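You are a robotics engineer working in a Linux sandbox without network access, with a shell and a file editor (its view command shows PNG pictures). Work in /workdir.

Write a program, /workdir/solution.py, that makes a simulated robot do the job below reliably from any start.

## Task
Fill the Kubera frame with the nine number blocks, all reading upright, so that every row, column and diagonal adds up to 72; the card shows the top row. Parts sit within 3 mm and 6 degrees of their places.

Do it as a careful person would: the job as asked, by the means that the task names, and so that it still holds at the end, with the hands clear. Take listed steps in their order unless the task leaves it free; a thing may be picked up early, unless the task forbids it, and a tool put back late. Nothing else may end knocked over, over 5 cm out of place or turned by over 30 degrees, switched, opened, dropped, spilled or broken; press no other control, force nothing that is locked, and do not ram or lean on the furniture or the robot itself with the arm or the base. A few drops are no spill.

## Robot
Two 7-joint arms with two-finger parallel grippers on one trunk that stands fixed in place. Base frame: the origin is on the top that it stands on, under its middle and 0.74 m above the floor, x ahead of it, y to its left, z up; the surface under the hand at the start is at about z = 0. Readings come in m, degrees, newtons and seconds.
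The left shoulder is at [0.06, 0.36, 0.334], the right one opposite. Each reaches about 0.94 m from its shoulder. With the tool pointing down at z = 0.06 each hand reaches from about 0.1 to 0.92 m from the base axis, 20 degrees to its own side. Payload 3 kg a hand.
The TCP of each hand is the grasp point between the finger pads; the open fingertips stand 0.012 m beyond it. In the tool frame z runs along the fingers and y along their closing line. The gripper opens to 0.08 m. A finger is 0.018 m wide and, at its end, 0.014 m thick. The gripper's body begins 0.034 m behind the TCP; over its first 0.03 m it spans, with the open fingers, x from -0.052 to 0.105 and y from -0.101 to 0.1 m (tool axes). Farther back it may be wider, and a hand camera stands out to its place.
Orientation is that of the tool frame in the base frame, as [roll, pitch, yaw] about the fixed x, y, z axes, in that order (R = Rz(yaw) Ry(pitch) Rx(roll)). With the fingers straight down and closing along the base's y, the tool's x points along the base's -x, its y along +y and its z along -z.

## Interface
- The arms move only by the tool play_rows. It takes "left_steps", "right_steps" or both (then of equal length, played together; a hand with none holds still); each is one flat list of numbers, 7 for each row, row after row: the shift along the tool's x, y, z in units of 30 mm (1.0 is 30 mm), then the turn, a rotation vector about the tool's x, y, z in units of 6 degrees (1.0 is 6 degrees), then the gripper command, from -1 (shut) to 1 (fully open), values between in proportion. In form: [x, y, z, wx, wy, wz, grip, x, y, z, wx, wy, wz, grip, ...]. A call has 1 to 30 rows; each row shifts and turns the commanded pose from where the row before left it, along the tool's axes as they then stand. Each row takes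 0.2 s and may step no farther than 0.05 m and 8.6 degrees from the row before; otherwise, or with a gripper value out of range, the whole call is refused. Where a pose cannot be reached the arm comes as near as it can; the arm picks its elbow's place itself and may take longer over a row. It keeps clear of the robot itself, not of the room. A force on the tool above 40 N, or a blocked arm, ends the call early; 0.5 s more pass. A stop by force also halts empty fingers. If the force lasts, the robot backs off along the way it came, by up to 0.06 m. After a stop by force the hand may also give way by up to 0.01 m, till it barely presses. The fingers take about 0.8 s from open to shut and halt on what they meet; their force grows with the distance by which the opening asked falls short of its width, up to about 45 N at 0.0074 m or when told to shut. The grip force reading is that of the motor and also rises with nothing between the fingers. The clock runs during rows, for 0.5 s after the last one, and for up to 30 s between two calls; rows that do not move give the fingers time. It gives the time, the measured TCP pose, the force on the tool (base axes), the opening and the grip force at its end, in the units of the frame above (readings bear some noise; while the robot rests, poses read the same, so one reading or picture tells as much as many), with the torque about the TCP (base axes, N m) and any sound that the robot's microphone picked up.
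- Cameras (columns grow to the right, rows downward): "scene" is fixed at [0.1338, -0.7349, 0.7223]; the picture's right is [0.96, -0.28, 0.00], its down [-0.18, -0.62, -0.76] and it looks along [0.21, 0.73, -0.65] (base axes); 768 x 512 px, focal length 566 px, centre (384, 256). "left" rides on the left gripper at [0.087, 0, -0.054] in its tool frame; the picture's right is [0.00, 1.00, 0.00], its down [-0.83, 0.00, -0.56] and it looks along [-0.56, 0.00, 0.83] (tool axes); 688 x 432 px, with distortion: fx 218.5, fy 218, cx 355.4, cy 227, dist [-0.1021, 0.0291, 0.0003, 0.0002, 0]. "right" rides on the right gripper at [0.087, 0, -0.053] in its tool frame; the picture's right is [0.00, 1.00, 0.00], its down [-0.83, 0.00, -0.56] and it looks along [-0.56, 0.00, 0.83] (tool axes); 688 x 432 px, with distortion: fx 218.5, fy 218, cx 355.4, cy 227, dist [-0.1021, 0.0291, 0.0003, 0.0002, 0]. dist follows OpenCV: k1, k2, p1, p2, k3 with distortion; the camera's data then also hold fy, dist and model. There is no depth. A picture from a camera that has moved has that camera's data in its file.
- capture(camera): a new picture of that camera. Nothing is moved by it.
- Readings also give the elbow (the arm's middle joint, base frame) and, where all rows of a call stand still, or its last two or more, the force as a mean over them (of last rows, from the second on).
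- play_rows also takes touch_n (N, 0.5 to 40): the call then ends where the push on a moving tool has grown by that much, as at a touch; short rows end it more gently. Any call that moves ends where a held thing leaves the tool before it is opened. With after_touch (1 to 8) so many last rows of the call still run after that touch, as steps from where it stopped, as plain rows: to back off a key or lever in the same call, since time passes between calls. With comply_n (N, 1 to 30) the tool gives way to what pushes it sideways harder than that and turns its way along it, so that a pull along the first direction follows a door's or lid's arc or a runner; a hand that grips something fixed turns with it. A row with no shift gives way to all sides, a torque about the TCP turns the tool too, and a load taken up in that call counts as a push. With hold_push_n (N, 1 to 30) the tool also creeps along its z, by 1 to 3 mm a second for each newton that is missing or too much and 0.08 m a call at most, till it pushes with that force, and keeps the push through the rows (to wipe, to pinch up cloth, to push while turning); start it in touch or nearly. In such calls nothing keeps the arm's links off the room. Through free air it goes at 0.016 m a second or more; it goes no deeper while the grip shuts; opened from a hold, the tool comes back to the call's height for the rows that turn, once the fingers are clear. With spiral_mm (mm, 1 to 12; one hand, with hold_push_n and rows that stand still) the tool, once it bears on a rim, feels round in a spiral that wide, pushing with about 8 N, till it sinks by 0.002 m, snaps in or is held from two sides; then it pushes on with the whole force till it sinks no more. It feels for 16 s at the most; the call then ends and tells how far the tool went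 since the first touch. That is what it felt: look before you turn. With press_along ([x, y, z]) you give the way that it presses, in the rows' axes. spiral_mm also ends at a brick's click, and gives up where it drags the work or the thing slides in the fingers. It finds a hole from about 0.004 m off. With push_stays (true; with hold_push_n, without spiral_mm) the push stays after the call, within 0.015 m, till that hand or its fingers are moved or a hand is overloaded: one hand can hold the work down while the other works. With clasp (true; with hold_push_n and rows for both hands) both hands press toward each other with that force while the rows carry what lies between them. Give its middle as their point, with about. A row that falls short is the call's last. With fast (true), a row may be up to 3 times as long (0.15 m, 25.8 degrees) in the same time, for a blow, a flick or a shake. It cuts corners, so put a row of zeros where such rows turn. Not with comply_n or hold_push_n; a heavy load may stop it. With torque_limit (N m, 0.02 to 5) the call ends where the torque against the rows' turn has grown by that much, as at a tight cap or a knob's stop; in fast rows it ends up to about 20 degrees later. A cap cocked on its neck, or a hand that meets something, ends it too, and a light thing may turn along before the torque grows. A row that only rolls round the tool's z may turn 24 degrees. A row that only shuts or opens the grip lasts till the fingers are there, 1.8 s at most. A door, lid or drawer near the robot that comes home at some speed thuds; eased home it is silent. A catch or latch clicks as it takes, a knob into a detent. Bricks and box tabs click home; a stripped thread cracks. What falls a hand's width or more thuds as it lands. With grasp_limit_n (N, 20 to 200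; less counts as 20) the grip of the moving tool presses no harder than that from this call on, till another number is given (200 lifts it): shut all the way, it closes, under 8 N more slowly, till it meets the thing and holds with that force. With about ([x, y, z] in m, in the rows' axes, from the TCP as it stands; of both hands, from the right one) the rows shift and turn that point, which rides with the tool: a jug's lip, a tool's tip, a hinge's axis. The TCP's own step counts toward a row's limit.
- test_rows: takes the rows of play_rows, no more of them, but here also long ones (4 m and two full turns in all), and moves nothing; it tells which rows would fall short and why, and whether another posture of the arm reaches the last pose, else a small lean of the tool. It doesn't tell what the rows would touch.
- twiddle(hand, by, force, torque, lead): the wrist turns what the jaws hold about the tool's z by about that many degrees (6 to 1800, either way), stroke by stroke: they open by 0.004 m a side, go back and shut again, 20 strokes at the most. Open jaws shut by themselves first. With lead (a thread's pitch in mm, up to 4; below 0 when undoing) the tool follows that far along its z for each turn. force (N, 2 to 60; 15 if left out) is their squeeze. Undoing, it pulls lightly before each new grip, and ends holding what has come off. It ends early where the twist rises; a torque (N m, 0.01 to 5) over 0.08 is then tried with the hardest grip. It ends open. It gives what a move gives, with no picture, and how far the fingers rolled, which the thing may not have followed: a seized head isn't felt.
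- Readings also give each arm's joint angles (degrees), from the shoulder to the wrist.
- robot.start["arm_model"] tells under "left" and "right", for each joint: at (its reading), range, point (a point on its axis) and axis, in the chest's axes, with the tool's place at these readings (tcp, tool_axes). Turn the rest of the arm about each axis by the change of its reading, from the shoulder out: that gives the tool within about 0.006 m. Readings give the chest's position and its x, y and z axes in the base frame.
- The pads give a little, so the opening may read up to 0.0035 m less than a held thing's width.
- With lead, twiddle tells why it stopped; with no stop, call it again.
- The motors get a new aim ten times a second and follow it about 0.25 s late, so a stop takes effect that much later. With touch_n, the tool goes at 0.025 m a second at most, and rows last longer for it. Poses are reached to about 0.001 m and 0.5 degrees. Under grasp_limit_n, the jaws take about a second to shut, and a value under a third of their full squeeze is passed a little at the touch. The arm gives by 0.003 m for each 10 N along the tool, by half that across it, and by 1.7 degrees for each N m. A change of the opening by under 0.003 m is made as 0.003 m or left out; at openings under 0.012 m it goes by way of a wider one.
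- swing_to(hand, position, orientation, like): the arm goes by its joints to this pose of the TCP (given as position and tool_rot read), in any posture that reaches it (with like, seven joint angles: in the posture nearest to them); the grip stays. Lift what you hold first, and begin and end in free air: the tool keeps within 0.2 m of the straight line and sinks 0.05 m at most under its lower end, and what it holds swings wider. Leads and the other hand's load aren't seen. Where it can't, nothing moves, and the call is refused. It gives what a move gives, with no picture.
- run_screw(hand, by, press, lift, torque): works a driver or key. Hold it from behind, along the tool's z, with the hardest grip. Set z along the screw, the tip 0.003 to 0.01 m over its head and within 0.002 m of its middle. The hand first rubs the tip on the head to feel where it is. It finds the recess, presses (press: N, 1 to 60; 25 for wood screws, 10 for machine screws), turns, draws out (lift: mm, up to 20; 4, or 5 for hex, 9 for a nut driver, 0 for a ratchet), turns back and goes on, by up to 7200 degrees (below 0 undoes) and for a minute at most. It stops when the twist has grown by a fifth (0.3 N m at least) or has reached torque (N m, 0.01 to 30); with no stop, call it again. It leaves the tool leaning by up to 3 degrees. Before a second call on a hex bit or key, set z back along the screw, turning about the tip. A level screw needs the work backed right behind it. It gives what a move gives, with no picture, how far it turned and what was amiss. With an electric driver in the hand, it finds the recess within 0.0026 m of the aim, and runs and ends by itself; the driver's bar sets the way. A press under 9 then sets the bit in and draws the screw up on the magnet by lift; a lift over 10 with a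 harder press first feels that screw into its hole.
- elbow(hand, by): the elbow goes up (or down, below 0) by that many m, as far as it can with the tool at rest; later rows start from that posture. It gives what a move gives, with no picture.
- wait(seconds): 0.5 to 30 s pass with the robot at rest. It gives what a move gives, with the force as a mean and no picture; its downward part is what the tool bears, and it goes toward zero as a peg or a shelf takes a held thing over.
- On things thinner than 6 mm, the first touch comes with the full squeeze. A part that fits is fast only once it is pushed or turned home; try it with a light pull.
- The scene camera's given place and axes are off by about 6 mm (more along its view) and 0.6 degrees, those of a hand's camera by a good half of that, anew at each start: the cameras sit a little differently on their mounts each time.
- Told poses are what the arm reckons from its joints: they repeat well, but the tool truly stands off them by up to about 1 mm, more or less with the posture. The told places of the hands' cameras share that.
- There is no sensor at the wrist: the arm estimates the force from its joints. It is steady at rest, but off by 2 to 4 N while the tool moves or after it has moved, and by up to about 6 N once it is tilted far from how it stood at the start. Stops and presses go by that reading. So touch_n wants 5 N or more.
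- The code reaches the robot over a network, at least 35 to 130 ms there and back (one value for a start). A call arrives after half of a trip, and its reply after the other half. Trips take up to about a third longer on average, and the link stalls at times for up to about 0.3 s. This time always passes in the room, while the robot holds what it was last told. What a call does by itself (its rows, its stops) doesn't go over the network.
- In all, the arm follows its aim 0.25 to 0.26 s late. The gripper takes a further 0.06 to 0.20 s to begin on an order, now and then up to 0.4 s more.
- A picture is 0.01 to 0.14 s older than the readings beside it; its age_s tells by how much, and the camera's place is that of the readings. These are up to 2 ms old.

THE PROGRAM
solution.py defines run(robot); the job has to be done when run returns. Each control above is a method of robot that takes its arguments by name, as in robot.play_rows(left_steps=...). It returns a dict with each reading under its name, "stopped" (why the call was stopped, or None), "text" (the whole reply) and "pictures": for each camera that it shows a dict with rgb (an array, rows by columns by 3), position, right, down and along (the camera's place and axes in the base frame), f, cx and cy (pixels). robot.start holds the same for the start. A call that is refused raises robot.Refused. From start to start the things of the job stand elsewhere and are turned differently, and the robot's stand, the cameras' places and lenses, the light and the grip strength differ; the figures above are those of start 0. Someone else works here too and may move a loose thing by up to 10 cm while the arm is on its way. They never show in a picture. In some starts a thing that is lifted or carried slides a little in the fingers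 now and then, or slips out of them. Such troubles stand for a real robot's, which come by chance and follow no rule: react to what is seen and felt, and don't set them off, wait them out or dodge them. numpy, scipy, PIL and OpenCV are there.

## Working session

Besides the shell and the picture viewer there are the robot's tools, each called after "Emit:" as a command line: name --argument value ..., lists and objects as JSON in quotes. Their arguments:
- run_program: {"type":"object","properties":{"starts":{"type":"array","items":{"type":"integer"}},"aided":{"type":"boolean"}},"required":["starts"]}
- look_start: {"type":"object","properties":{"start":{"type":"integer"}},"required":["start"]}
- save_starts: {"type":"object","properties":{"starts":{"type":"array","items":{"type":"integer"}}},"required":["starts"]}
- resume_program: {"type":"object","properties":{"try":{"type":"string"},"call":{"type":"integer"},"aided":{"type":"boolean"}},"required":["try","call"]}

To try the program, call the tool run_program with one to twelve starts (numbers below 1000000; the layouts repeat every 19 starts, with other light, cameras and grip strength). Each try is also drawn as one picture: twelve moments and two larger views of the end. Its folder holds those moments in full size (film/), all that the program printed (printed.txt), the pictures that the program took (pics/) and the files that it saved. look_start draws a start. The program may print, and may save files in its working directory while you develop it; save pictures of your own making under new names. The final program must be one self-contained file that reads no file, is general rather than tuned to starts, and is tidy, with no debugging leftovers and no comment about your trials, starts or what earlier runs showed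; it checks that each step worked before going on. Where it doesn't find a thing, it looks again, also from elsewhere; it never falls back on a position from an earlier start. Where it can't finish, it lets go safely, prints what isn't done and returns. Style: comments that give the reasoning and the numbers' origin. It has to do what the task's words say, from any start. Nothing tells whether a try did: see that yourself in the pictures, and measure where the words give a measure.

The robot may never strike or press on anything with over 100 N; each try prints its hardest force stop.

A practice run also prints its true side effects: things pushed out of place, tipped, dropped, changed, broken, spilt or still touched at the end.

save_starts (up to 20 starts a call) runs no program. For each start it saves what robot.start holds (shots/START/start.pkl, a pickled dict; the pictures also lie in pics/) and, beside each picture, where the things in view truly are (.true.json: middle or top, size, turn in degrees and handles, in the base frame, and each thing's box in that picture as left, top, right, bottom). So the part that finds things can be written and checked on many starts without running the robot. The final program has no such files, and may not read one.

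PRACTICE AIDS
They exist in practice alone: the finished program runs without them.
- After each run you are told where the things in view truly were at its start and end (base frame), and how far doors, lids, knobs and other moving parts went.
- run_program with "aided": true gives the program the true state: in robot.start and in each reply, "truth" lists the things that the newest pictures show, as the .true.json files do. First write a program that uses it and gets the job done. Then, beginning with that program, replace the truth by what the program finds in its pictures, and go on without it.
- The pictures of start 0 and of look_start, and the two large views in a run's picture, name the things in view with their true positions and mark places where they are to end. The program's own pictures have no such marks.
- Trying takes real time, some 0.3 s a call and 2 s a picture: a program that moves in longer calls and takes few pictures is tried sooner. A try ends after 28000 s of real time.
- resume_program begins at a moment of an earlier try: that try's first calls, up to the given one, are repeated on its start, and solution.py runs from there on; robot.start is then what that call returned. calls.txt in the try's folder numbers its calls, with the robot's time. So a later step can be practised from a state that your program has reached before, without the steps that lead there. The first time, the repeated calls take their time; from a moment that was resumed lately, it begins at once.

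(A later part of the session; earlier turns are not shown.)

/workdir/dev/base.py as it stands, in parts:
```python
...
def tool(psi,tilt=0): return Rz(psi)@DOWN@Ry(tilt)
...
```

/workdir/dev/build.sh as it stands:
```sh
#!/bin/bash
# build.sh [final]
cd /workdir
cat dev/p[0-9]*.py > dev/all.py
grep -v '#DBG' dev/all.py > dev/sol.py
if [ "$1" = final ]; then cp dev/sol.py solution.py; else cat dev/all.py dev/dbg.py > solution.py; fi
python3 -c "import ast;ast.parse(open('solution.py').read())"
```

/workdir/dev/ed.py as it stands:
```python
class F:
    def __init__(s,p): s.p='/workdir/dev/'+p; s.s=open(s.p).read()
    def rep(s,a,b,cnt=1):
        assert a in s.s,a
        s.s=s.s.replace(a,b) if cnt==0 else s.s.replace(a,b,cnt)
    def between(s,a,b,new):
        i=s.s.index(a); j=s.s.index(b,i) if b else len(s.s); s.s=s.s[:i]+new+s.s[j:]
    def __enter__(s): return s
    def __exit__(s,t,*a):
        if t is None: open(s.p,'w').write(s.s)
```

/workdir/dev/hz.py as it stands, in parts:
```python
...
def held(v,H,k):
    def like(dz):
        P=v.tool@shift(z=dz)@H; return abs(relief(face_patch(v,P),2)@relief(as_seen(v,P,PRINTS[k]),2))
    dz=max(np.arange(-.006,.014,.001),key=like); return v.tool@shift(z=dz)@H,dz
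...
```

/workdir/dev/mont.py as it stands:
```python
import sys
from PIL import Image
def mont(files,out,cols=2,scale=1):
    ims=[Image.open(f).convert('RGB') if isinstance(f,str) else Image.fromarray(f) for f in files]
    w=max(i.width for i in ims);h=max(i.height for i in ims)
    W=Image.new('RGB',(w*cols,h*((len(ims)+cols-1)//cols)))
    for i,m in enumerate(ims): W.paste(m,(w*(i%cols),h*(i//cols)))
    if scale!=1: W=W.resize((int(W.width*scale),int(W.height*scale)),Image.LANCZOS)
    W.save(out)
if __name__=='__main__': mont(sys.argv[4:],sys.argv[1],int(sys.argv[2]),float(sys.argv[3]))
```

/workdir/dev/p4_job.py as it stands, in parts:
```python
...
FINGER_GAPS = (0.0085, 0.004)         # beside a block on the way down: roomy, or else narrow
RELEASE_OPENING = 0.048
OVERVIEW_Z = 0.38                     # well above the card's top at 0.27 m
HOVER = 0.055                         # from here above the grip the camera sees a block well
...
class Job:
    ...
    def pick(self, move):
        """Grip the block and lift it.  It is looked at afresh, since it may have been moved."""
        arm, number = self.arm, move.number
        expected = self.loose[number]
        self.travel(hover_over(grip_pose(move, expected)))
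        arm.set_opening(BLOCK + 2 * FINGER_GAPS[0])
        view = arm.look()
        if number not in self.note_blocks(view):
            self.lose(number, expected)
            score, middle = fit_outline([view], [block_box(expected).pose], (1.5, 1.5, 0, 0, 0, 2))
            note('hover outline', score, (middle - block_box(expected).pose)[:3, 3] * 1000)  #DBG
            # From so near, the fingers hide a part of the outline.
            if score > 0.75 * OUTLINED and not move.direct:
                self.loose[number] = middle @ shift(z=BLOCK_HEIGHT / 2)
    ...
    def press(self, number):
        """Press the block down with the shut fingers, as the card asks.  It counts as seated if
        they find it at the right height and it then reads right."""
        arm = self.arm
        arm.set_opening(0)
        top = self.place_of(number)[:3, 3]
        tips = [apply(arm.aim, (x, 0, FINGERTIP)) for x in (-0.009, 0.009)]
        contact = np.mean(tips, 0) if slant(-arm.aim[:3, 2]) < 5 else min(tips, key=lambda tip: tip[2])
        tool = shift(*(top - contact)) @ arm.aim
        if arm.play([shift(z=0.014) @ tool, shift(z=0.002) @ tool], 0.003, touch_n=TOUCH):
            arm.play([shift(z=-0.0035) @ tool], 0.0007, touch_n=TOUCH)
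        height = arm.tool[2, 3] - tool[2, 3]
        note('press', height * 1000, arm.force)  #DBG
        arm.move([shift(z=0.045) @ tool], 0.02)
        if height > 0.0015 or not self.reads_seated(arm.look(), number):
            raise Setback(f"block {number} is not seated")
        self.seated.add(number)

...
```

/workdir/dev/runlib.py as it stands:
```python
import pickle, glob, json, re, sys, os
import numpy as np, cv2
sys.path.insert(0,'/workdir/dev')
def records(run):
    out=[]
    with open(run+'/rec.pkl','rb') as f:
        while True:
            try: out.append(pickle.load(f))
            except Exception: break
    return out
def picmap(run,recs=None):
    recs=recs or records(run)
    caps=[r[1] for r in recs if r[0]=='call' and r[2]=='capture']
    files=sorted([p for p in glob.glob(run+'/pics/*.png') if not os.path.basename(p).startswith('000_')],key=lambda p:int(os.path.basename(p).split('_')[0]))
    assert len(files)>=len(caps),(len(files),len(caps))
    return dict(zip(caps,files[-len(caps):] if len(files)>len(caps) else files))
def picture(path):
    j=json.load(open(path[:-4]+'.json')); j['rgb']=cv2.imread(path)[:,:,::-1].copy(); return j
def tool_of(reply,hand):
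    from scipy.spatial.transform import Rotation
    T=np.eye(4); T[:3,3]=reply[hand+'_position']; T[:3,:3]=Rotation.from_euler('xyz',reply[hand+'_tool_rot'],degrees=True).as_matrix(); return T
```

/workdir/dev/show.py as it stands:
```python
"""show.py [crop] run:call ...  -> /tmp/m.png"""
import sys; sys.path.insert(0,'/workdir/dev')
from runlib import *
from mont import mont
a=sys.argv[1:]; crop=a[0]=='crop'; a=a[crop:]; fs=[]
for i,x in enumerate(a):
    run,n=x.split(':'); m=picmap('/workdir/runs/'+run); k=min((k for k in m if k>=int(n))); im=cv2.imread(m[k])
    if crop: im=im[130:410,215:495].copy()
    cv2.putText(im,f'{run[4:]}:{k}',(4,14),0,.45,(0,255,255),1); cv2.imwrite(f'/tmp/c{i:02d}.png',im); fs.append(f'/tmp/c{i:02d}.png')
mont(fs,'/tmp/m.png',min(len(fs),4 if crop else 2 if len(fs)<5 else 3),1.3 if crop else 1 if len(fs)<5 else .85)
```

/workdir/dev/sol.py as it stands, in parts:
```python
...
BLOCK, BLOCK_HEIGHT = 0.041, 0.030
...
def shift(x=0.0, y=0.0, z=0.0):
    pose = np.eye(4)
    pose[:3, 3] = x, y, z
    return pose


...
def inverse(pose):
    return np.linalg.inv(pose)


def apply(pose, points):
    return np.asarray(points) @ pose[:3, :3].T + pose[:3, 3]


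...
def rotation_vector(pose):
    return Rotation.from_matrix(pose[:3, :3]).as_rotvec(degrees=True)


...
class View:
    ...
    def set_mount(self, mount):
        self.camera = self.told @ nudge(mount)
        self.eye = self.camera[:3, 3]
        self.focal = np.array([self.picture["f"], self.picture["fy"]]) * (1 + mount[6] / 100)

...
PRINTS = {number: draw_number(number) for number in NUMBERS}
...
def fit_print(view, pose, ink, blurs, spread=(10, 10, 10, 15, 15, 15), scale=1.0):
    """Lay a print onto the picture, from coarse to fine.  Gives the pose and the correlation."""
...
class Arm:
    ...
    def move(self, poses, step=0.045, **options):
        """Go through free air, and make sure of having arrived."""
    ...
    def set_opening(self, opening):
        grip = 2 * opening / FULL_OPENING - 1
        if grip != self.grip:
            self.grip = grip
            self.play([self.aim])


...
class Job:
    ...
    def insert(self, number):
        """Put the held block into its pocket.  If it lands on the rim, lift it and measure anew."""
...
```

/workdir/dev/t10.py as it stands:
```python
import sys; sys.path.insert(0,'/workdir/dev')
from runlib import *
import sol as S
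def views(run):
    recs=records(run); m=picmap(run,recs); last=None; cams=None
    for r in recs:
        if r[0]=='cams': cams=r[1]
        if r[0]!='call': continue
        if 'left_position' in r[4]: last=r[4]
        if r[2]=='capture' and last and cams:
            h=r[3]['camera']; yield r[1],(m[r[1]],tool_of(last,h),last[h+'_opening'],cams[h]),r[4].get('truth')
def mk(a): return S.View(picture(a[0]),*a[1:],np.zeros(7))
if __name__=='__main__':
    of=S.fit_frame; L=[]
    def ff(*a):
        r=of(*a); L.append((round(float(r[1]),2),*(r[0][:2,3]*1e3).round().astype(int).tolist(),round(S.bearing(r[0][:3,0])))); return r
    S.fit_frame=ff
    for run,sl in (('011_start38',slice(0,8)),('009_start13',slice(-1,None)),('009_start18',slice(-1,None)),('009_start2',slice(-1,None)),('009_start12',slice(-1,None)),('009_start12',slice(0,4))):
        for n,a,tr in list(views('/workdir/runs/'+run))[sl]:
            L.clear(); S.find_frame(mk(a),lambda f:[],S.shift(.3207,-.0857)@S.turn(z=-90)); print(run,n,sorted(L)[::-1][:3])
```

Emit:
run_program --starts '[205,207,200,191,193,194,195,196,197,198]' --aided true

```text
start 205: the program ran to its end; ended at 520 s after 325 calls; force stops 0; side effects: none; picture: runs/014_start205/film.png
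truly, at the start (base frame, m): kubera frame middle [0.237, 0.001, 0.021], turned -89.0 degrees; red number block middle [0.347, -0.142, 0.024], turned -168.0 degrees; white number block middle [0.152, 0.145, 0.024], turned -83.0 degrees; green number block middle [0.269, -0.13, 0.024], turned -16.0 degrees; blue number block middle [0.268, 0.219, 0.024], turned -1.0 degrees; yellow number block middle [0.162, -0.144, 0.024], turned 0.0 degrees; purple number block middle [0.236, 0.146, 0.024], turned -169.0 degrees; orange number block middle [0.348, -0.211, 0.024], turned -49.0 degrees; black number block middle [0.159, 0.211, 0.024], turned 160.0 degrees; pink number block middle [0.318, 0.148, 0.024], turned -101.0 degrees; number square card middle [0.509, 0.113, 0.133], turned -89.0 degrees
truly, at the end (base frame, m): kubera frame middle [0.237, 0.001, 0.021], turned -89.0 degrees; red number block middle [0.281, 0.059, 0.036], turned -89.0 degrees; white number block middle [0.282, 0.002, 0.036], turned -89.0 degrees; green number block middle [0.283, -0.054, 0.036], turned -89.0 degrees; blue number block middle [0.224, 0.058, 0.036], turned -89.0 degrees; yellow number block middle [0.226, 0.001, 0.036], turned -89.0 degrees; purple number block middle [0.227, -0.056, 0.036], turned -89.0 degrees; orange number block middle [0.167, 0.057, 0.036], turned -89.0 degrees; black number block middle [0.168, 0.0, 0.036], turned -89.0 degrees; pink number block middle [0.169, -0.057, 0.036], turned -89.0 degrees
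Setback: the fingers did not close on block 28.
The square is complete.

start 207: the program ran to its end; ended at 546 s after 334 calls; force stops 0; side effects: none; picture: runs/014_start207/film.png
truly, at the start (base frame, m): kubera frame middle [0.285, -0.185, 0.021], turned -90.0 degrees; red number block middle [0.285, -0.407, 0.024], turned -6.0 degrees; white number block middle [0.136, 0.009, 0.019], turned 89.0 degrees; green number block middle [0.361, -0.359, 0.024], turned 64.0 degrees; blue number block middle [0.349, 0.035, 0.024], turned 58.0 degrees; yellow number block middle [0.368, -0.425, 0.024], turned -75.0 degrees; purple number block middle [0.271, 0.01, 0.024], turned -109.0 degrees; orange number block middle [0.281, -0.344, 0.024], turned -169.0 degrees; black number block middle [0.263, 0.098, 0.021], turned 80.0 degrees; pink number block middle [0.354, -0.045, 0.024], turned -43.0 degrees; number square card middle [0.545, -0.133, 0.133], turned -93.0 degrees; grey felt board middle [0.285, -0.185, 0.005], turned -90.0 degrees
truly, at the end (base frame, m): kubera frame middle [0.285, -0.185, 0.021], turned -90.0 degrees; red number block middle [0.33, -0.128, 0.036], turned -90.0 degrees; white number block middle [0.33, -0.185, 0.036], turned -90.0 degrees; green number block middle [0.33, -0.242, 0.036], turned -90.0 degrees; blue number block middle [0.273, -0.128, 0.036], turned -90.0 degrees; yellow number block middle [0.273, -0.185, 0.036], turned -90.0 degrees; purple number block middle [0.273, -0.242, 0.036], turned -90.0 degrees; orange number block middle [0.216, -0.128, 0.036], turned -90.0 degrees; black number block middle [0.216, -0.185, 0.036], turned -90.0 degrees; pink number block middle [0.216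, -0.242, 0.036], turned -90.0 degrees
The square is complete.

start 200: the program ran to its end; ended at 459 s after 293 calls; force stops 0; side effects: none; picture: runs/014_start200/film.png
truly, at the start (base frame, m): kubera frame middle [0.335, -0.085, 0.021], turned -90.0 degrees; red number block middle [0.321, -0.25, 0.024], turned -161.0 degrees; white number block middle [0.188, 0.099, 0.02], turned -166.0 degrees; green number block middle [0.458, -0.231, 0.024], turned -102.0 degrees; blue number block middle [0.385, 0.143, 0.024], turned -70.0 degrees; yellow number block middle [0.286, -0.376, 0.02], turned 42.0 degrees; purple number block middle [0.337, 0.06, 0.024], turned -170.0 degrees; orange number block middle [0.439, -0.315, 0.024], turned 15.0 degrees; black number block middle [0.264, 0.183, 0.024], turned -84.0 degrees; pink number block middle [0.419, 0.06, 0.024], turned -102.0 degrees; number square card middle [0.612, -0.038, 0.133], turned -89.0 degrees; grey felt board middle [0.335, -0.085, 0.005], turned -90.0 degrees
truly, at the end (base frame, m): kubera frame middle [0.335, -0.085, 0.021], turned -90.0 degrees; red number block middle [0.38, -0.028, 0.036], turned -90.0 degrees; white number block middle [0.38, -0.085, 0.036], turned -90.0 degrees; green number block middle [0.379, -0.142, 0.036], turned -90.0 degrees; blue number block middle [0.323, -0.028, 0.036], turned -90.0 degrees; yellow number block middle [0.323, -0.085, 0.036], turned -90.0 degrees; purple number block middle [0.322, -0.142, 0.036], turned -90.0 degrees; orange number block middle [0.266, -0.028, 0.036], turned -89.0 degrees; black number block middle [0.266, -0.085, 0.036], turned -90.0 degrees; pink number block middle [0.266, -0.142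, 0.036], turned -90.0 degrees
The square is complete.

start 191: the program ran to its end; ended at 439 s after 292 calls; force stops 0; side effects: none; picture: runs/014_start191/film.png
truly, at the start (base frame, m): kubera frame middle [0.335, -0.185, 0.021], turned -90.0 degrees; red number block middle [0.335, -0.407, 0.024], turned -6.0 degrees; white number block middle [0.24, 0.106, 0.02], turned -100.0 degrees; green number block middle [0.415, -0.404, 0.024], turned 50.0 degrees; blue number block middle [0.39, 0.043, 0.024], turned -54.0 degrees; yellow number block middle [0.213, -0.389, 0.024], turned -53.0 degrees; purple number block middle [0.337, -0.04, 0.024], turned -170.0 degrees; orange number block middle [0.351, -0.318, 0.024], turned 168.0 degrees; black number block middle [0.269, 0.015, 0.024], turned -66.0 degrees; pink number block middle [0.419, -0.04, 0.024], turned -102.0 degrees; number square card middle [0.593, -0.248, 0.133], turned -94.0 degrees; grey felt board middle [0.335, -0.185, 0.005], turned -90.0 degrees
truly, at the end (base frame, m): kubera frame middle [0.335, -0.185, 0.021], turned -90.0 degrees; red number block middle [0.38, -0.128, 0.036], turned -90.0 degrees; white number block middle [0.381, -0.185, 0.036], turned -90.0 degrees; green number block middle [0.38, -0.242, 0.036], turned -90.0 degrees; blue number block middle [0.323, -0.128, 0.036], turned -90.0 degrees; yellow number block middle [0.323, -0.184, 0.036], turned -90.0 degrees; purple number block middle [0.323, -0.242, 0.036], turned -90.0 degrees; orange number block middle [0.266, -0.128, 0.036], turned -90.0 degrees; black number block middle [0.266, -0.185, 0.036], turned -90.0 degrees; pink number block middle [0.266, -0.242, 0.036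], turned -90.0 degrees
Setback: block 27 is not seated.
The square is complete.

start 193: the program ran to its end; ended at 555 s after 352 calls; force stops 0; side effects: none; picture: runs/014_start193/film.png
truly, at the start (base frame, m): kubera frame middle [0.285, -0.185, 0.021], turned -90.0 degrees; red number block middle [0.285, -0.407, 0.024], turned -6.0 degrees; white number block middle [0.136, -0.119, 0.02], turned 11.0 degrees; green number block middle [0.302, -0.325, 0.024], turned -69.0 degrees; blue number block middle [0.388, 0.042, 0.024], turned -151.0 degrees; yellow number block middle [0.213, -0.471, 0.02], turned 13.0 degrees; purple number block middle [0.283, -0.026, 0.024], turned 18.0 degrees; orange number block middle [0.366, -0.404, 0.024], turned -34.0 degrees; black number block middle [0.224, 0.016, 0.024], turned 91.0 degrees; pink number block middle [0.369, -0.04, 0.024], turned -102.0 degrees; number square card middle [0.566, -0.255, 0.133], turned -90.0 degrees; grey felt board middle [0.285, -0.185, 0.005], turned -90.0 degrees
truly, at the end (base frame, m): kubera frame middle [0.284, -0.185, 0.021], turned -90.0 degrees; red number block middle [0.329, -0.128, 0.036], turned -90.0 degrees; white number block middle [0.329, -0.185, 0.036], turned -90.0 degrees; green number block middle [0.329, -0.242, 0.036], turned -90.0 degrees; blue number block middle [0.273, -0.128, 0.036], turned -90.0 degrees; yellow number block middle [0.272, -0.185, 0.036], turned -90.0 degrees; purple number block middle [0.273, -0.242, 0.036], turned -90.0 degrees; orange number block middle [0.215, -0.129, 0.036], turned -90.0 degrees; black number block middle [0.215, -0.185, 0.036], turned -90.0 degrees; pink number block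 middle [0.216, -0.243, 0.036], turned -90.0 degrees
Setback: the left hand was stopped on its way.
The square is complete.

start 194: the program ran to its end; ended at 422 s after 268 calls; force stops 0; side effects: none; picture: runs/014_start194/film.png
truly, at the start (base frame, m): kubera frame middle [0.368, -0.073, 0.021], turned -90.0 degrees; red number block middle [0.321, -0.296, 0.024], turned -51.0 degrees; white number block middle [0.21, -0.144, 0.024], turned 105.0 degrees; green number block middle [0.434, -0.256, 0.024], turned -170.0 degrees; blue number block middle [0.383, 0.162, 0.024], turned 149.0 degrees; yellow number block middle [0.222, -0.256, 0.024], turned -98.0 degrees; purple number block middle [0.338, 0.077, 0.024], turned -170.0 degrees; orange number block middle [0.351, -0.213, 0.024], turned 140.0 degrees; black number block middle [0.223, 0.093, 0.024], turned -142.0 degrees; pink number block middle [0.405, 0.08, 0.024], turned 137.0 degrees; number square card middle [0.6, -0.035, 0.133], turned -88.0 degrees; grey felt board middle [0.336, -0.068, 0.005], turned -90.0 degrees
truly, at the end (base frame, m): kubera frame middle [0.368, -0.073, 0.021], turned -90.0 degrees; red number block middle [0.413, -0.016, 0.036], turned -90.0 degrees; white number block middle [0.414, -0.073, 0.036], turned -90.0 degrees; green number block middle [0.413, -0.131, 0.036], turned -90.0 degrees; blue number block middle [0.356, -0.016, 0.036], turned -90.0 degrees; yellow number block middle [0.356, -0.073, 0.036], turned -90.0 degrees; purple number block middle [0.356, -0.13, 0.036], turned -90.0 degrees; orange number block middle [0.299, -0.017, 0.036], turned -89.0 degrees; black number block middle [0.299, -0.074, 0.036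], turned -89.0 degrees; pink number block middle [0.299, -0.131, 0.036], turned -90.0 degrees
The square is complete.

start 195: the program ran to its end; ended at 503 s after 319 calls; force stops 0; side effects: none; picture: runs/014_start195/film.png
truly, at the start (base frame, m): kubera frame middle [0.335, 0.015, 0.021], turned -90.0 degrees; red number block middle [0.342, -0.149, 0.024], turned 64.0 degrees; white number block middle [0.274, -0.143, 0.024], turned -19.0 degrees; green number block middle [0.427, -0.135, 0.024], turned 91.0 degrees; blue number block middle [0.455, 0.224, 0.024], turned -167.0 degrees; yellow number block middle [0.367, -0.27, 0.02], turned -176.0 degrees; purple number block middle [0.365, 0.233, 0.024], turned -21.0 degrees; orange number block middle [0.454, -0.203, 0.024], turned -158.0 degrees; black number block middle [0.274, 0.274, 0.024], turned -52.0 degrees; pink number block middle [0.328, 0.144, 0.024], turned -78.0 degrees; number square card middle [0.592, 0.098, 0.133], turned -90.0 degrees; grey felt board middle [0.335, 0.015, 0.005], turned -90.0 degrees
truly, at the end (base frame, m): kubera frame middle [0.335, 0.015, 0.021], turned -90.0 degrees; red number block middle [0.381, 0.072, 0.036], turned -90.0 degrees; white number block middle [0.38, 0.015, 0.036], turned -90.0 degrees; green number block middle [0.38, -0.042, 0.036], turned -90.0 degrees; blue number block middle [0.323, 0.073, 0.036], turned -90.0 degrees; yellow number block middle [0.323, 0.015, 0.036], turned -90.0 degrees; purple number block middle [0.323, -0.042, 0.036], turned -90.0 degrees; orange number block middle [0.266, 0.072, 0.036], turned -90.0 degrees; black number block middle [0.266, 0.015, 0.036], turned -89.0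 degrees; pink number block middle [0.266, -0.042, 0.036], turned -90.0 degrees
Setback: block 27 cannot be read in the fingers.
Setback: the block left the fingers.
Setback: block 26 cannot be read in the fingers.
The square is complete.

start 196: the program ran to its end; ended at 492 s after 303 calls; force stops 0; side effects: none; picture: runs/014_start196/film.png
truly, at the start (base frame, m): kubera frame middle [0.335, -0.135, 0.021], turned -90.0 degrees; red number block middle [0.335, -0.357, 0.024], turned -6.0 degrees; white number block middle [0.191, 0.014, 0.021], turned -10.0 degrees; green number block middle [0.458, -0.307, 0.024], turned 118.0 degrees; blue number block middle [0.448, 0.076, 0.024], turned 134.0 degrees; yellow number block middle [0.196, -0.271, 0.022], turned -95.0 degrees; purple number block middle [0.354, 0.009, 0.024], turned 66.0 degrees; orange number block middle [0.351, -0.273, 0.024], turned 165.0 degrees; black number block middle [0.308, 0.104, 0.024], turned -4.0 degrees; pink number block middle [0.419, 0.01, 0.024], turned -102.0 degrees; number square card middle [0.602, -0.123, 0.133], turned -90.0 degrees; grey felt board middle [0.335, -0.135, 0.005], turned -90.0 degrees
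truly, at the end (base frame, m): kubera frame middle [0.335, -0.135, 0.021], turned -90.0 degrees; red number block middle [0.38, -0.078, 0.036], turned -90.0 degrees; white number block middle [0.38, -0.135, 0.036], turned -90.0 degrees; green number block middle [0.379, -0.192, 0.036], turned -90.0 degrees; blue number block middle [0.323, -0.078, 0.036], turned -90.0 degrees; yellow number block middle [0.323, -0.135, 0.036], turned -90.0 degrees; purple number block middle [0.323, -0.192, 0.036], turned -90.0 degrees; orange number block middle [0.266, -0.078, 0.036], turned -90.0 degrees; black number block middle [0.266, -0.135, 0.036], turned -90.0 degrees; pink number block middle [0.265, -0.192, 0.036], turned -90.0 degrees
Setback: block 25 cannot be read in the fingers.
Setback: block 20 is not seated.
Setback: block 22 is not seated.
The square is complete.

start 197: the program ran to its end; ended at 458 s after 283 calls; force stops 0; side effects: none; picture: runs/014_start197/film.png
truly, at the start (base frame, m): kubera frame middle [0.285, -0.085, 0.021], turned -90.0 degrees; red number block middle [0.285, -0.307, 0.024], turned -6.0 degrees; white number block middle [0.203, 0.104, 0.024], turned 176.0 degrees; green number block middle [0.401, -0.26, 0.024], turned -32.0 degrees; blue number block middle [0.367, 0.137, 0.024], turned 82.0 degrees; yellow number block middle [0.402, -0.366, 0.021], turned 166.0 degrees; purple number block middle [0.266, 0.081, 0.024], turned 65.0 degrees; orange number block middle [0.31, -0.24, 0.024], turned -35.0 degrees; black number block middle [0.298, 0.181, 0.024], turned 42.0 degrees; pink number block middle [0.369, 0.06, 0.024], turned -102.0 degrees; number square card middle [0.56, -0.064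, 0.133], turned -92.0 degrees; grey felt board middle [0.285, -0.085, 0.005], turned -90.0 degrees
truly, at the end (base frame, m): kubera frame middle [0.285, -0.085, 0.021], turned -90.0 degrees; red number block middle [0.33, -0.028, 0.036], turned -90.0 degrees; white number block middle [0.33, -0.085, 0.036], turned -90.0 degrees; green number block middle [0.33, -0.142, 0.036], turned -90.0 degrees; blue number block middle [0.273, -0.027, 0.036], turned -90.0 degrees; yellow number block middle [0.273, -0.085, 0.036], turned -89.0 degrees; purple number block middle [0.272, -0.142, 0.036], turned -90.0 degrees; orange number block middle [0.216, -0.028, 0.036], turned -90.0 degrees; black number block middle [0.215, -0.085, 0.036], turned -90.0 degrees; pink number block middle [0.216, -0.142, 0.036], turned -90.0 degrees
The square is complete.

start 198: the program ran to its end; ended at 482 s after 303 calls; force stops 0; side effects: none; picture: runs/014_start198/film.png
truly, at the start (base frame, m): kubera frame middle [0.287, -0.078, 0.021], turned -92.0 degrees; red number block middle [0.374, -0.307, 0.024], turned 7.0 degrees; white number block middle [0.152, 0.114, 0.022], turned 169.0 degrees; green number block middle [0.365, -0.225, 0.024], turned 171.0 degrees; blue number block middle [0.401, 0.143, 0.024], turned 164.0 degrees; yellow number block middle [0.25, -0.307, 0.024], turned -76.0 degrees; purple number block middle [0.336, 0.118, 0.024], turned -89.0 degrees; orange number block middle [0.279, -0.223, 0.024], turned -82.0 degrees; black number block middle [0.14, 0.047, 0.02], turned -171.0 degrees; pink number block middle [0.375, 0.049, 0.024], turned -104.0 degrees; number square card middle [0.554, 0.011, 0.133],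 turned -90.0 degrees; grey felt board middle [0.287, -0.078, 0.005], turned -92.0 degrees
truly, at the end (base frame, m): kubera frame middle [0.287, -0.078, 0.021], turned -91.0 degrees; red number block middle [0.333, -0.022, 0.036], turned -92.0 degrees; white number block middle [0.332, -0.08, 0.036], turned -91.0 degrees; green number block middle [0.33, -0.136, 0.036], turned -91.0 degrees; blue number block middle [0.276, -0.021, 0.036], turned -92.0 degrees; yellow number block middle [0.275, -0.078, 0.036], turned -91.0 degrees; purple number block middle [0.273, -0.135, 0.036], turned -91.0 degrees; orange number block middle [0.219, -0.02, 0.036], turned -91.0 degrees; black number block middle [0.218, -0.077, 0.036], turned -91.0 degrees; pink number block middle [0.217, -0.133, 0.036], turned -91.0 degrees
The square is complete.
```

```bash
cd /workdir; python3 dev/rep.py 014
```

```text
014_start191  None 23l. 21l.? 27rL30. [#111 block 27 is not seated] 25rL15. 20r. 22rx. 26l. 28l.?? 24lL40(relay90) 24ls. => The square is complete.
014_start193  None?9 25lL15 {#44 NOTE left hand out of reach, approached as far as the arm can: row 11 (row 11: the arm would meet the othe} [#44 the left hand was stopped on its way] 21lL15x. 25l. 27lL15. 23rL15. <#161 moved 20> 22r. 26l. 28lxx {#240 NOTE the left tool went since the first touch: [-0.0006, 0.0007, -0.0103] stopped in row 1 (left hand): i} 24rL40(relay270) 20rL46s(relay0) 20r. 24ls. => The square is complete.
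014_start194  None 25l. 23l. 27l. 21l. 20l. 26l. 22l. 28rx. 24ls. => The square is complete.
014_start195  None 25l. 27l [#58 block 27 cannot be read in the fingers] {#59 NOTE stopped in row 1 (left hand): the held thing left the tool; the commanded pose is now the measured on} [#59 the block left the fingers] 27l. 23lx. 21lL15. 20l. 28r. 26r [#210 block 26 cannot be read in the fingers] 26r. 22rs. 24l(relay90) 24ls. => The square is complete.
014_start196  None 23l. 21l. 27l. 25l [#115 block 25 cannot be read in the fingers] 25l. 26l. 28lL15. 20lL30. [#218 block 20 is not seated] 22lL30. [#246 block 22 is not seated] 24lL-15(relay270) 24lsx. => The square is complete.
014_start197  None 27l. 23l. 21l. 25lL30. 22l. 26lL15. 20r. 28r. 24r(relay270) 24rs. => The square is complete.
014_start198  None 25l. 27l. 23l. 21lL15. 26l. 22l(relay180) 22l. 20rs. 28rL-15(relay0) 28r.?? 24ls. => The square is complete.
014_start200  None 25lx. 27l. 21l. 23lx. 26l. 22l. 28lL15. 20r. 24rL15(relay0) 24rsx. => The square is complete.
014_start205  None 25l. 23l. 21lL15. 27lL15. 22r. 20r. 26r. 28rL-15(relay0) <#217 moved 28> [#219 the fingers did not close on block 28] 28r(relay0) 28rs. 24l(relay0) 24ls. => The square is complete.
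014_start207  None 23l. 21l. 25lx. 27lL15. 22l. 26l. 28r(relay0) 28l. 20lL-15(relay90) 20l. 24lL-15(relay0) 24ls. => The square is complete.
```

```bash
cd /workdir && cat dev/seg.sh; echo; grep -B4 'SETBACK block 27 is not' runs/014_start191/dbg.txt | cut -c1-170; grep -B4 'is not seated' runs/014_start196/dbg.txt | cut -c1-170; echo; grep -B9 -A3 'cannot be read' runs/014_start195/dbg.txt runs/014_start196/dbg.txt -h | cut -c1-170; echo; grep -B14 -A3 '#44 NOTE' runs/014_start193/dbg.txt | cut -c1-260
```

```text
#!/bin/bash
# seg.sh run from to
awk -v a=$2 -v b=$3 '{ if (match($0,/^ +#[0-9]+/)) { s=substr($0,RSTART,RLENGTH); gsub(/[ #]/,"",s); n=s+0 } if (n>=a && n<=b) print }' /workdir/runs/$1/dbg.txt | grep -v ' pic$' | sed 's/the force on the tool changed by as much as was asked.*/TOUCH/; s/^  *//' | cut -c1-${4:-170}

  press -0.507 [1.10 -1.20 1.50]
    #110  r t 174.400 [0.3777, -0.1285, 0.1116] 0.000 [0.8, -0.4, -1.1] [18, 12, 12, 139, 14, 56, 20]
  #111 pic
  seated 27 None
SETBACK block 27 is not seated
  press -0.320 [-0.20 -0.40 -0.20]
    #217  l t 365.700 [0.3787, -0.133, 0.1111] 0.000 [2.3, 0.8, -1.4] [37, 43, 30, 92, -33, 82, -11]
  #218 pic
  seated 20 20 0.8550149 [-0.20 0.01 0.69] [-0.70 6.66 -0.75]
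SETBACK block 20 is not seated
--
  press 0.016 [0.70 -0.80 -0.20]
    #245  l t 408.000 [0.3205, -0.0782, 0.1108] 0.000 [1.1, -0.4, -2.3] [22, 27, 32, 122, 12, 54, 44]
  #246 pic
  seated 22 22 0.81463635 [0.28 -0.59 0.67] [-6.39 1.54 0.74]
SETBACK block 22 is not seated

    #52  l t 93.800 [0.3421, -0.1486, 0.0907] 0.058 [0.3, -0.4, -0.1] [7, 47, 56, 116, -54, 48, -111]
    #53  l t 97.000 [0.3415, -0.1487, 0.0348] 0.058 [-0.2, -0.2, 0.8] [11, 52, 50, 114, -59, 44, -108]
    #54  l t 99.000 [0.3414, -0.149, 0.0355] 0.040 [-0.1, -0.3, 0.7] [11, 52, 50, 114, -59, 44, -108]
  #55 pic
  held 27 1 [0.15 0.21 -3.95] change [0.15 0.21 -0.95] [-0.02 -0.12 -0.02]
    #56  l t 100.600 [0.3414, -0.1491, 0.0942] 0.040 [0.2, -1.2, -2.2] [6, 46, 57, 116, -54, 49, -111]
    #57  l t 106.800 [0.3802, 0.072, 0.0942] 0.041 [-0.6, -0.8, 0.3] [10, 11, 29, 150, -15, 21, 52]
  #58 pic
  frame [323.09 14.99 33.44] [0.03 -0.05 0.23] 0.924 237
SETBACK block 27 cannot be read in the fingers
    #59  l t 107.700 [0.3803, 0.0717, 0.0984] 0.000 [-0.6, -0.4, -0.1] [10, 10, 30, 150, -14, 21, 52]
  #59 NOTE stopped in row 1 (left hand): the held thing left the tool; the commanded pose is now the measured one
SETBACK the block left the fingers
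--
  held 26 1 [0.19 -0.34 -3.62] change [0.19 -0.34 -0.62] [-0.35 -0.23 -0.09]
    #206  r t 324.900 [0.3658, 0.2342, 0.0946] 0.040 [1.2, 0.6, -1.3] [49, 40, 15, 99, -14, 43, 3]
    #207  r t 327.500 [0.324, -0.0415, 0.094] 0.040 [1.3, 0.8, -0.8] [46, 7, 4, 153, -2, 20, 52]
  #208 pic
  frame [323.70 15.42 33.41] [-0.05 0.35 -0.04] 0.879 141
  held 26 1 [0.40 -0.30 -1.41] change [0.21 0.03 2.21] [-0.07 -0.64 -0.06]
    #209  r t 329.500 [0.3236, -0.0417, 0.0676] 0.041 [0.6, 0.3, 0.5] [46, 12, 4, 153, -2, 16, 52]
  #210 pic
  frame [323.56 15.24 33.51] [0.02 0.23 -0.13] 0.848 105
SETBACK block 26 cannot be read in the fingers
    #211  r t 330.900 [0.3234, -0.0423, 0.0973] 0.040 [2.9, -0.1, -1.1] [45, 7, 5, 153, 0, 20, 51]
    #213  r t 333.300 [0.3324, 0.2068, 0.0969] 0.040 [1.1, 0.9, -0.5] [59, 33, 6, 109, -3, 39, 66]
  #214 pic
--
  blocks 25:0.98,e0 missing []
    #110  l t 184.600 [0.458, -0.3076, 0.0361] 0.058 [0.4, -2.6, 0.8] [52, 68, 13, 56, -15, 58, 92]
    #111  l t 186.300 [0.458, -0.3076, 0.0359] 0.040 [0.3, -2.5, 0.9] [52, 68, 13, 56, -15, 58, 92]
  #112 pic
  held 25 1 [0.04 -0.21 -3.65] change [0.04 -0.21 -0.65] [-0.31 0.01 0.00]
    #113  l t 187.900 [0.4577, -0.3068, 0.0943] 0.040 [-0.2, -0.1, -1.8] [51, 61, 14, 60, -14, 61, 92]
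    #114  l t 194.200 [0.379, -0.1926, 0.0954] 0.040 [0.5, -1.3, 0.1] [15, 50, 51, 104, -49, 52, -91]
  #115 pic
  frame [323.35 -134.80 33.72] [0.24 0.14 -0.48] 0.931 191
SETBACK block 25 cannot be read in the fingers
    #116  l t 195.700 [0.3787, -0.192, 0.1244] 0.040 [0.3, -1.4, -0.9] [13, 47, 54, 104, -47, 55, -93]
    #118  l t 201.500 [0.3699, -0.3292, 0.0941] 0.040 [1.0, -1.4, -1.2] [53, 56, 19, 70, -19, 57, 73]
  #119 pic

    #29  l t 52.600 [0.1501, -0.0373, 0.1931] 0.080 [2.0, -2.2, -0.2] [-15, -28, 93, 135, 20, 70, -32]
  #30 pic
  blocks 20:0.94,e2,T17 21:0.96,e1 22:0.98,e1 26:0.95,e0 28:0.96,e0 missing []
  #31 test left hand would fall short: row 5, 6, 7, 8, 9, 10, 11, 12, 13 (row 5: the arm would meet the other arm; short by 0.034 m and 3.0 degrees; another posture of the arm reaches the last pose)
  #32 test left hand would fall short: row 5, 6, 7, 8, 9, 10 (row 5: the arm would meet the other arm; short by 0.034 m and 3.0 degrees; another posture of the arm reaches the last pose)
  #33 test left hand would fall short: row 16 (row 16: the arm would meet the other arm; short by 0.03 m and 1.0 degrees; another posture of the arm reaches the last pose)
  #35 test left hand would fall short: row 19, 20 (row 19: the arm would meet the other arm; short by 0.011 m and 1.0 degrees; another posture of the arm reaches the last pose)
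  #37 test left hand would fall short: row 20, 21 (row 20: the arm would meet the other arm; short by 0.011 m and 1.0 degrees; another posture of the arm reaches the last pose)
  #39 test left hand would fall short: row 4, 5, 6, 7, 8, 9, 10, 11, 12, 13, 14, 15, 16, 17, 18, 19 (row 4: the arm would meet the other arm; short by 0.021 m and 5.0 degrees; another posture of the arm reaches the last pose)
  #40 test left hand would fall short: row 4, 5, 6, 7, 8, 9, 10, 11, 12, 13 (row 4: the arm would meet the other arm; short by 0.021 m and 5.0 degrees; another posture of the arm reaches the last pose)
  #41 test left hand would fall short: row 5, 6, 7, 8, 9, 10, 11, 12, 13, 14, 15, 16, 17, 18, 19 (row 5: the arm would meet the other arm; short by 0.022 m and 1.0 degrees; another posture of the arm reaches the last pose)
  #42 test left hand would fall short: row 5, 6, 7, 8, 9, 10, 11, 12, 13 (row 5: the arm would meet the other arm; short by 0.022 m and 1.0 degrees; another posture of the arm reaches the last pose)
MOVE Move(number=25, hand='left', side=270, lean=15, depth=0.015, direct=True)
    #44  l t 62.800 [0.2566, -0.2281, 0.2462] 0.080 [1.0, -0.5, -0.3] [-85, -23, 159, 101, -8, 66, -59]
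  #44 NOTE left hand out of reach, approached as far as the arm can: row 11 (row 11: the arm would meet the other arm; short by 0.035 m and 7.0 degrees)
SETBACK the left hand was stopped on its way
    #45  l t 63.600 [0.2565, -0.2277, 0.2564] 0.080 [1.7, -1.0, -1.1] [-85, -23, 158, 100, -8, 67, -59]
    #47  l t 69.700 [0.4194, 0.44, 0.6594] 0.080 [0.8, -0.1, 0.0] [-116, 41, 141, 92, -28, 119, 18]
```

```bash
cd /workdir && python3 dev/show.py crop 014_start191:111 014_start196:218 014_start196:246 014_start195:58 014_start195:210 014_start196:115
```

```text
(no output)
```

View /tmp/m.png

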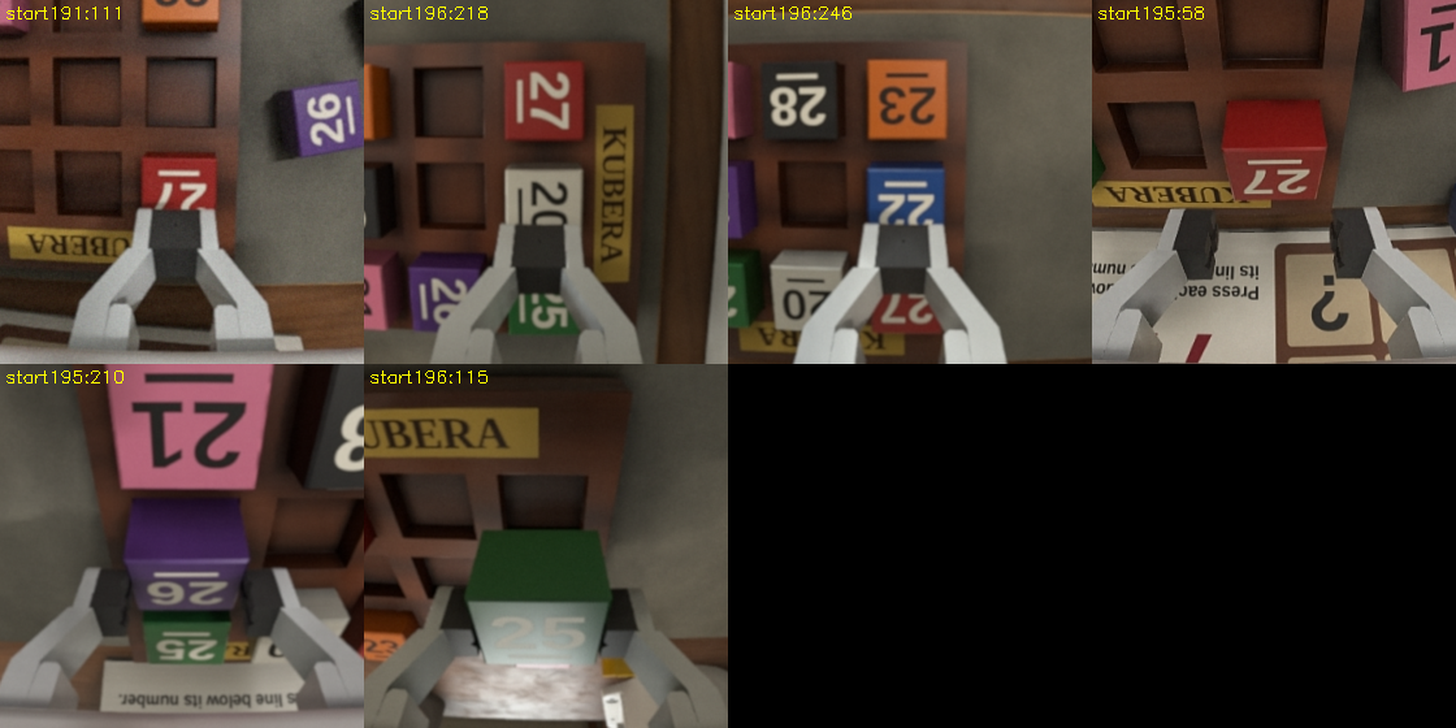

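```bash
cd /workdir && bash dev/seg.sh 014_start193 140 166 150 | grep -v -E 'lineup|held|frame'; cat dev/t7.py
```

```text
#141  r t 214.300 [0.27, -0.1648, 0.1566] 0.080 [-0.7, 1.6, 0.2] [26, -25, 24, 172, 4, 38, -50]
mount right [-0.15 2.74 2.30 -0.04 0.19 0.09 0.17] [272.85 -184.67 33.00] 0.686
MOVE Move(number=23, hand='right', side=90, lean=15, depth=0.015, direct=True)
#144  r t 221.600 [0.3653, -0.402, 0.0925] 0.080 [-1.0, 2.6, -0.6] [-16, -3, 10, 166, -28, 27, -35]
#145  r t 222.500 [0.3652, -0.4018, 0.0925] 0.058 [-1.0, 2.5, -0.7] [-16, -3, 10, 166, -29, 27, -35]
blocks 23:0.97,e1 missing []
#147  r t 227.900 [0.3676, -0.4018, 0.0382] 0.058 [-0.9, 3.1, 0.5] [-16, 11, 6, 162, -48, 20, -19]
#148  r t 229.100 [0.3676, -0.4018, 0.0381] 0.040 [-1.3, 3.4, 0.4] [-16, 11, 6, 162, -48, 20, -19]
#150  r t 230.600 [0.3672, -0.4016, 0.097] 0.040 [1.5, 1.7, -2.2] [-16, -4, 10, 166, -27, 28, -36]
#151  r t 233.000 [0.2161, -0.1285, 0.097] 0.040 [-1.1, 0.3, -1.1] [21, -9, 36, 169, 33, 32, 25]
#153  r t 235.200 [0.2176, -0.1283, 0.0673] 0.040 [0.3, 2.0, -0.4] [20, 0, 36, 169, 31, 23, 26]
#155  r t 236.500 [0.2178, -0.1276, 0.0635] 0.040 [0.4, 2.2, -0.1] [20, 2, 36, 168, 30, 22, 26]
#156  r t 238.000 [0.2175, -0.1281, 0.0627] 0.040 [0.1, 1.6, 0.1] [20, 2, 36, 169, 30, 22, 26]
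#157  r t 241.400 [0.2169, -0.128, 0.0505] 0.040 [0.4, 1.3, 0.8] [20, 6, 35, 168, 28, 18, 27]
entry -0.012 -11.080 [0.40 1.30 0.80]
#159  r t 242.500 [0.2171, -0.1284, 0.0498] 0.048 [-0.6, 1.9, 0.6] [19, 6, 35, 168, 29, 18, 26]
#160  r t 243.700 [0.217, -0.1278, 0.0824] 0.048 [0.2, 1.1, -3.4] [20, -4, 36, 169, 34, 28, 24]
#161  r t 245.000 [0.217, -0.1279, 0.0822] 0.000 [0.3, 1.1, -3.4] [20, -4, 36, 169, 34, 28, 24]
TRUTH moved 20 [0.136, -0.119, 0.02] [0.099, -0.076, 0.015] 6.000
#162  r t 247.200 [0.2104, -0.1279, 0.0677] 0.000 [0.7, 2.8, -0.7] [20, 0, 37, 169, 34, 23, 25]
#163  r t 249.000 [0.2103, -0.1277, 0.0653] 0.000 [1.0, 3.4, 0.5] [20, 1, 37, 169, 33, 22, 25]
#163 NOTE stopped in row 7 (right hand): TOUCH
press 0.357 [1.00 3.40 0.50]
#164  r t 250.200 [0.2102, -0.1281, 0.1098] 0.000 [-0.7, 1.6, -1.6] [22, -14, 36, 170, 36, 36, 25]
seated 23 23 0.97758377 [0.35 -0.19 0.10] [-0.37 1.11 -0.24]
MOVE Move(number=22, hand='right', side=270, lean=0, depth=0.015, direct=True)
import sys; runs=sys.argv[1:]
from hz import *
def grips(run):
    its={i[1]:i for i in items(run)}; out=[]; prev=None
    for r in records(run):
        if r[0]=='held':
            if prev is None or not np.allclose(prev,r[5]): out.append([])
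            out[-1].append((r[4],r[6],its[r[1]])); prev=r[6]
    return [g for g in out if len(g)>=3 and np.ptp([apply(inverse(g[0][1]),h[:3,3])@np.cross(inverse(g[0][1])[:3,1],unit(apply(inverse(g[0][1]),(.087,0,-.054)))) for _,h,_ in g])<.0004]
def one(g):
    R=[]
    for k,H,it in g:
        v=mkview(it); P,dz=held(v,g[0][1],k); P,s=fit_print(v,P,PRINTS[k],(2,1)); u,w=best_mix(v,P,k); row=[]
        for vv,bl in ((v,.5),(v,1),(u,.5),(u,1),(u,1.5)):
            Q,s=fit_print(vv,P,PRINTS[k],(bl,)); G=inverse(v.tool)@Q; row.append(np.r_[apply(G,(0,0,-.03))*1e3,rotation_vector(G@inverse(g[0][1])),s])
        R.append(row)
    return np.array(R)
G=[g for run in runs for g in grips(run)]
with Pool(2) as p: R=p.map(one,G)
D=np.concatenate([r-r.mean(0) for r in R]); A=np.concatenate(R)
for i,n in enumerate(('grey.5','grey1','mix.5','mix1','mix1.5')): print(n,len(D),'std',D[:,i,:6].std(0),'max',np.abs(D[:,i,:6]).max(0),'mean x vs grey1 %.2f'%(A[:,i,0]-A[:,1,0]).mean(),np.percentile(A[:,i,6],[0,2,50]))
```

```bash
cd /workdir && cat > dev/t11.py <<'E'
import sys; sys.path.insert(0,'/workdir/dev')
from t10 import *
import copy
from multiprocessing import Pool
def one(run):
    V={n:a for n,a,_ in views(run)}; out=[]; held=[r for r in records(run) if r[0]=='held']
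    for r in held[::2]:
        v=mk(V[r[1]]); v.set_mount(r[3]); v.light=np.ptp((v.rgb/255)**2.2,axis=2)
        P,s=S.fit_print(v,v.tool@r[6],S.PRINTS[r[4]],(2,1,.6)); H=S.inverse(v.tool)@P
        out.append((r[4],s,*(S.apply(H,(0,0,-.03))-S.apply(r[6],(0,0,-.03)))*1e3))
    if '196' in run:
        r=[r for r in held if r[1]==112][0]; v=mk(V[115]); v.set_mount(r[3])
        print(S.fit_print(v,v.tool@r[6],S.PRINTS[25],(2,1,.6))[1]); v.light=np.ptp((v.rgb/255)**2.2,axis=2)
        P,s=S.fit_print(v,v.tool@r[6],S.PRINTS[25],(2,1,.6)); print(s,(S.apply(S.inverse(v.tool)@P,(0,0,-.03))-S.apply(r[6],(0,0,-.03)))*1e3)
    if '195' in run:
        r=[r for r in held if r[1]==208][0]; v=mk(V[210]); v.set_mount(r[3])
        for dz in np.arange(0,.02,.003): 
            P,s=S.fit_print(v,v.tool@S.shift(z=dz)@r[6],S.PRINTS[26],(2,1,.6)); H=S.inverse(v.tool)@P; print(dz.round(3),s,H[:3,3].round(4),S.rotation_vector(H@S.inverse(r[6])).round())
    return out
with Pool(2) as p: R=np.array([o for r in p.map(one,glob.glob('/workdir/runs/014*')) for o in r])
for n in range(20,29):
    A=R[R[:,0]==n]; G=A[A[:,1]>.8]; print(n,len(A),len(G),G[:,2:].mean(0).round(2),G[:,2:].std(0).round(2)) if len(G) else print(n,'none')
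E
OMP_NUM_THREADS=1 python3 dev/t11.py
```

```text
0.55390275
0.4929719 [-1.25185162 -0.15623414  0.86255733]
0.0 0.20444472 [ 0.0074 -0.0001 -0.0057] [ 2.  2. -1.]
0.003 0.23072436 [ 0.0056  0.0002 -0.002 ] [-4.  3. -5.]
0.006 0.43168807 [-0.0082 -0.0006  0.0116] [4. 4. 3.]
0.009 0.4180488 [0.0047 0.0009 0.006 ] [5. 3. 7.]
0.012 0.41491833 [-0.0011  0.0001  0.0105] [2. 0. 1.]
0.015 0.21997747 [0.0045 0.0013 0.0097] [-5.  8. -1.]
0.018 0.25750607 [0.0081 0.0016 0.0098] [ 1. 10.  3.]
20 21 21 [ 0.21 -0.01 -0.08] [0.23 0.06 0.06]
21 21 21 [ 0.2  -0.   -0.15] [0.1  0.06 0.04]
22 22 5 [-2.4   0.13  1.27] [0.71 0.09 0.38]
23 20 20 [ 0.11  0.   -0.09] [0.06 0.02 0.02]
24 26 26 [ 0.12  0.   -0.1 ] [0.07 0.03 0.03]
25 23 21 [-0.44  0.    0.21] [0.35 0.04 0.16]
26 21 14 [-1.92  0.06  0.97] [0.49 0.06 0.24]
27 21 11 [ 0.32  0.03 -0.22] [0.21 0.08 0.11]
28 23 23 [-0.02 -0.02  0.05] [0.22 0.05 0.06]
```

```bash
cd /workdir/dev && python3 - <<'E'
from ed import F
with F('p4_job.py') as f:
    f.rep('''        arm.move([shift(z=0.045) @ tool], 0.02)
''','''        arm.move([shift(z=0.045) @ tool], 0.02)
        arm.set_opening(ROOMY_OPENING)                # shut, the fingers would hide the number
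''')
    f.rep('arm.set_opening(BLOCK + 2 * FINGER_GAPS[0])','arm.set_opening(ROOMY_OPENING)')
    f.rep('RELEASE_OPENING = 0.048\n','ROOMY_OPENING, RELEASE_OPENING = BLOCK + 2 * FINGER_GAPS[0], BLOCK + 0.007\n')
E
cd .. && bash dev/build.sh
```

```text
(no output)
```

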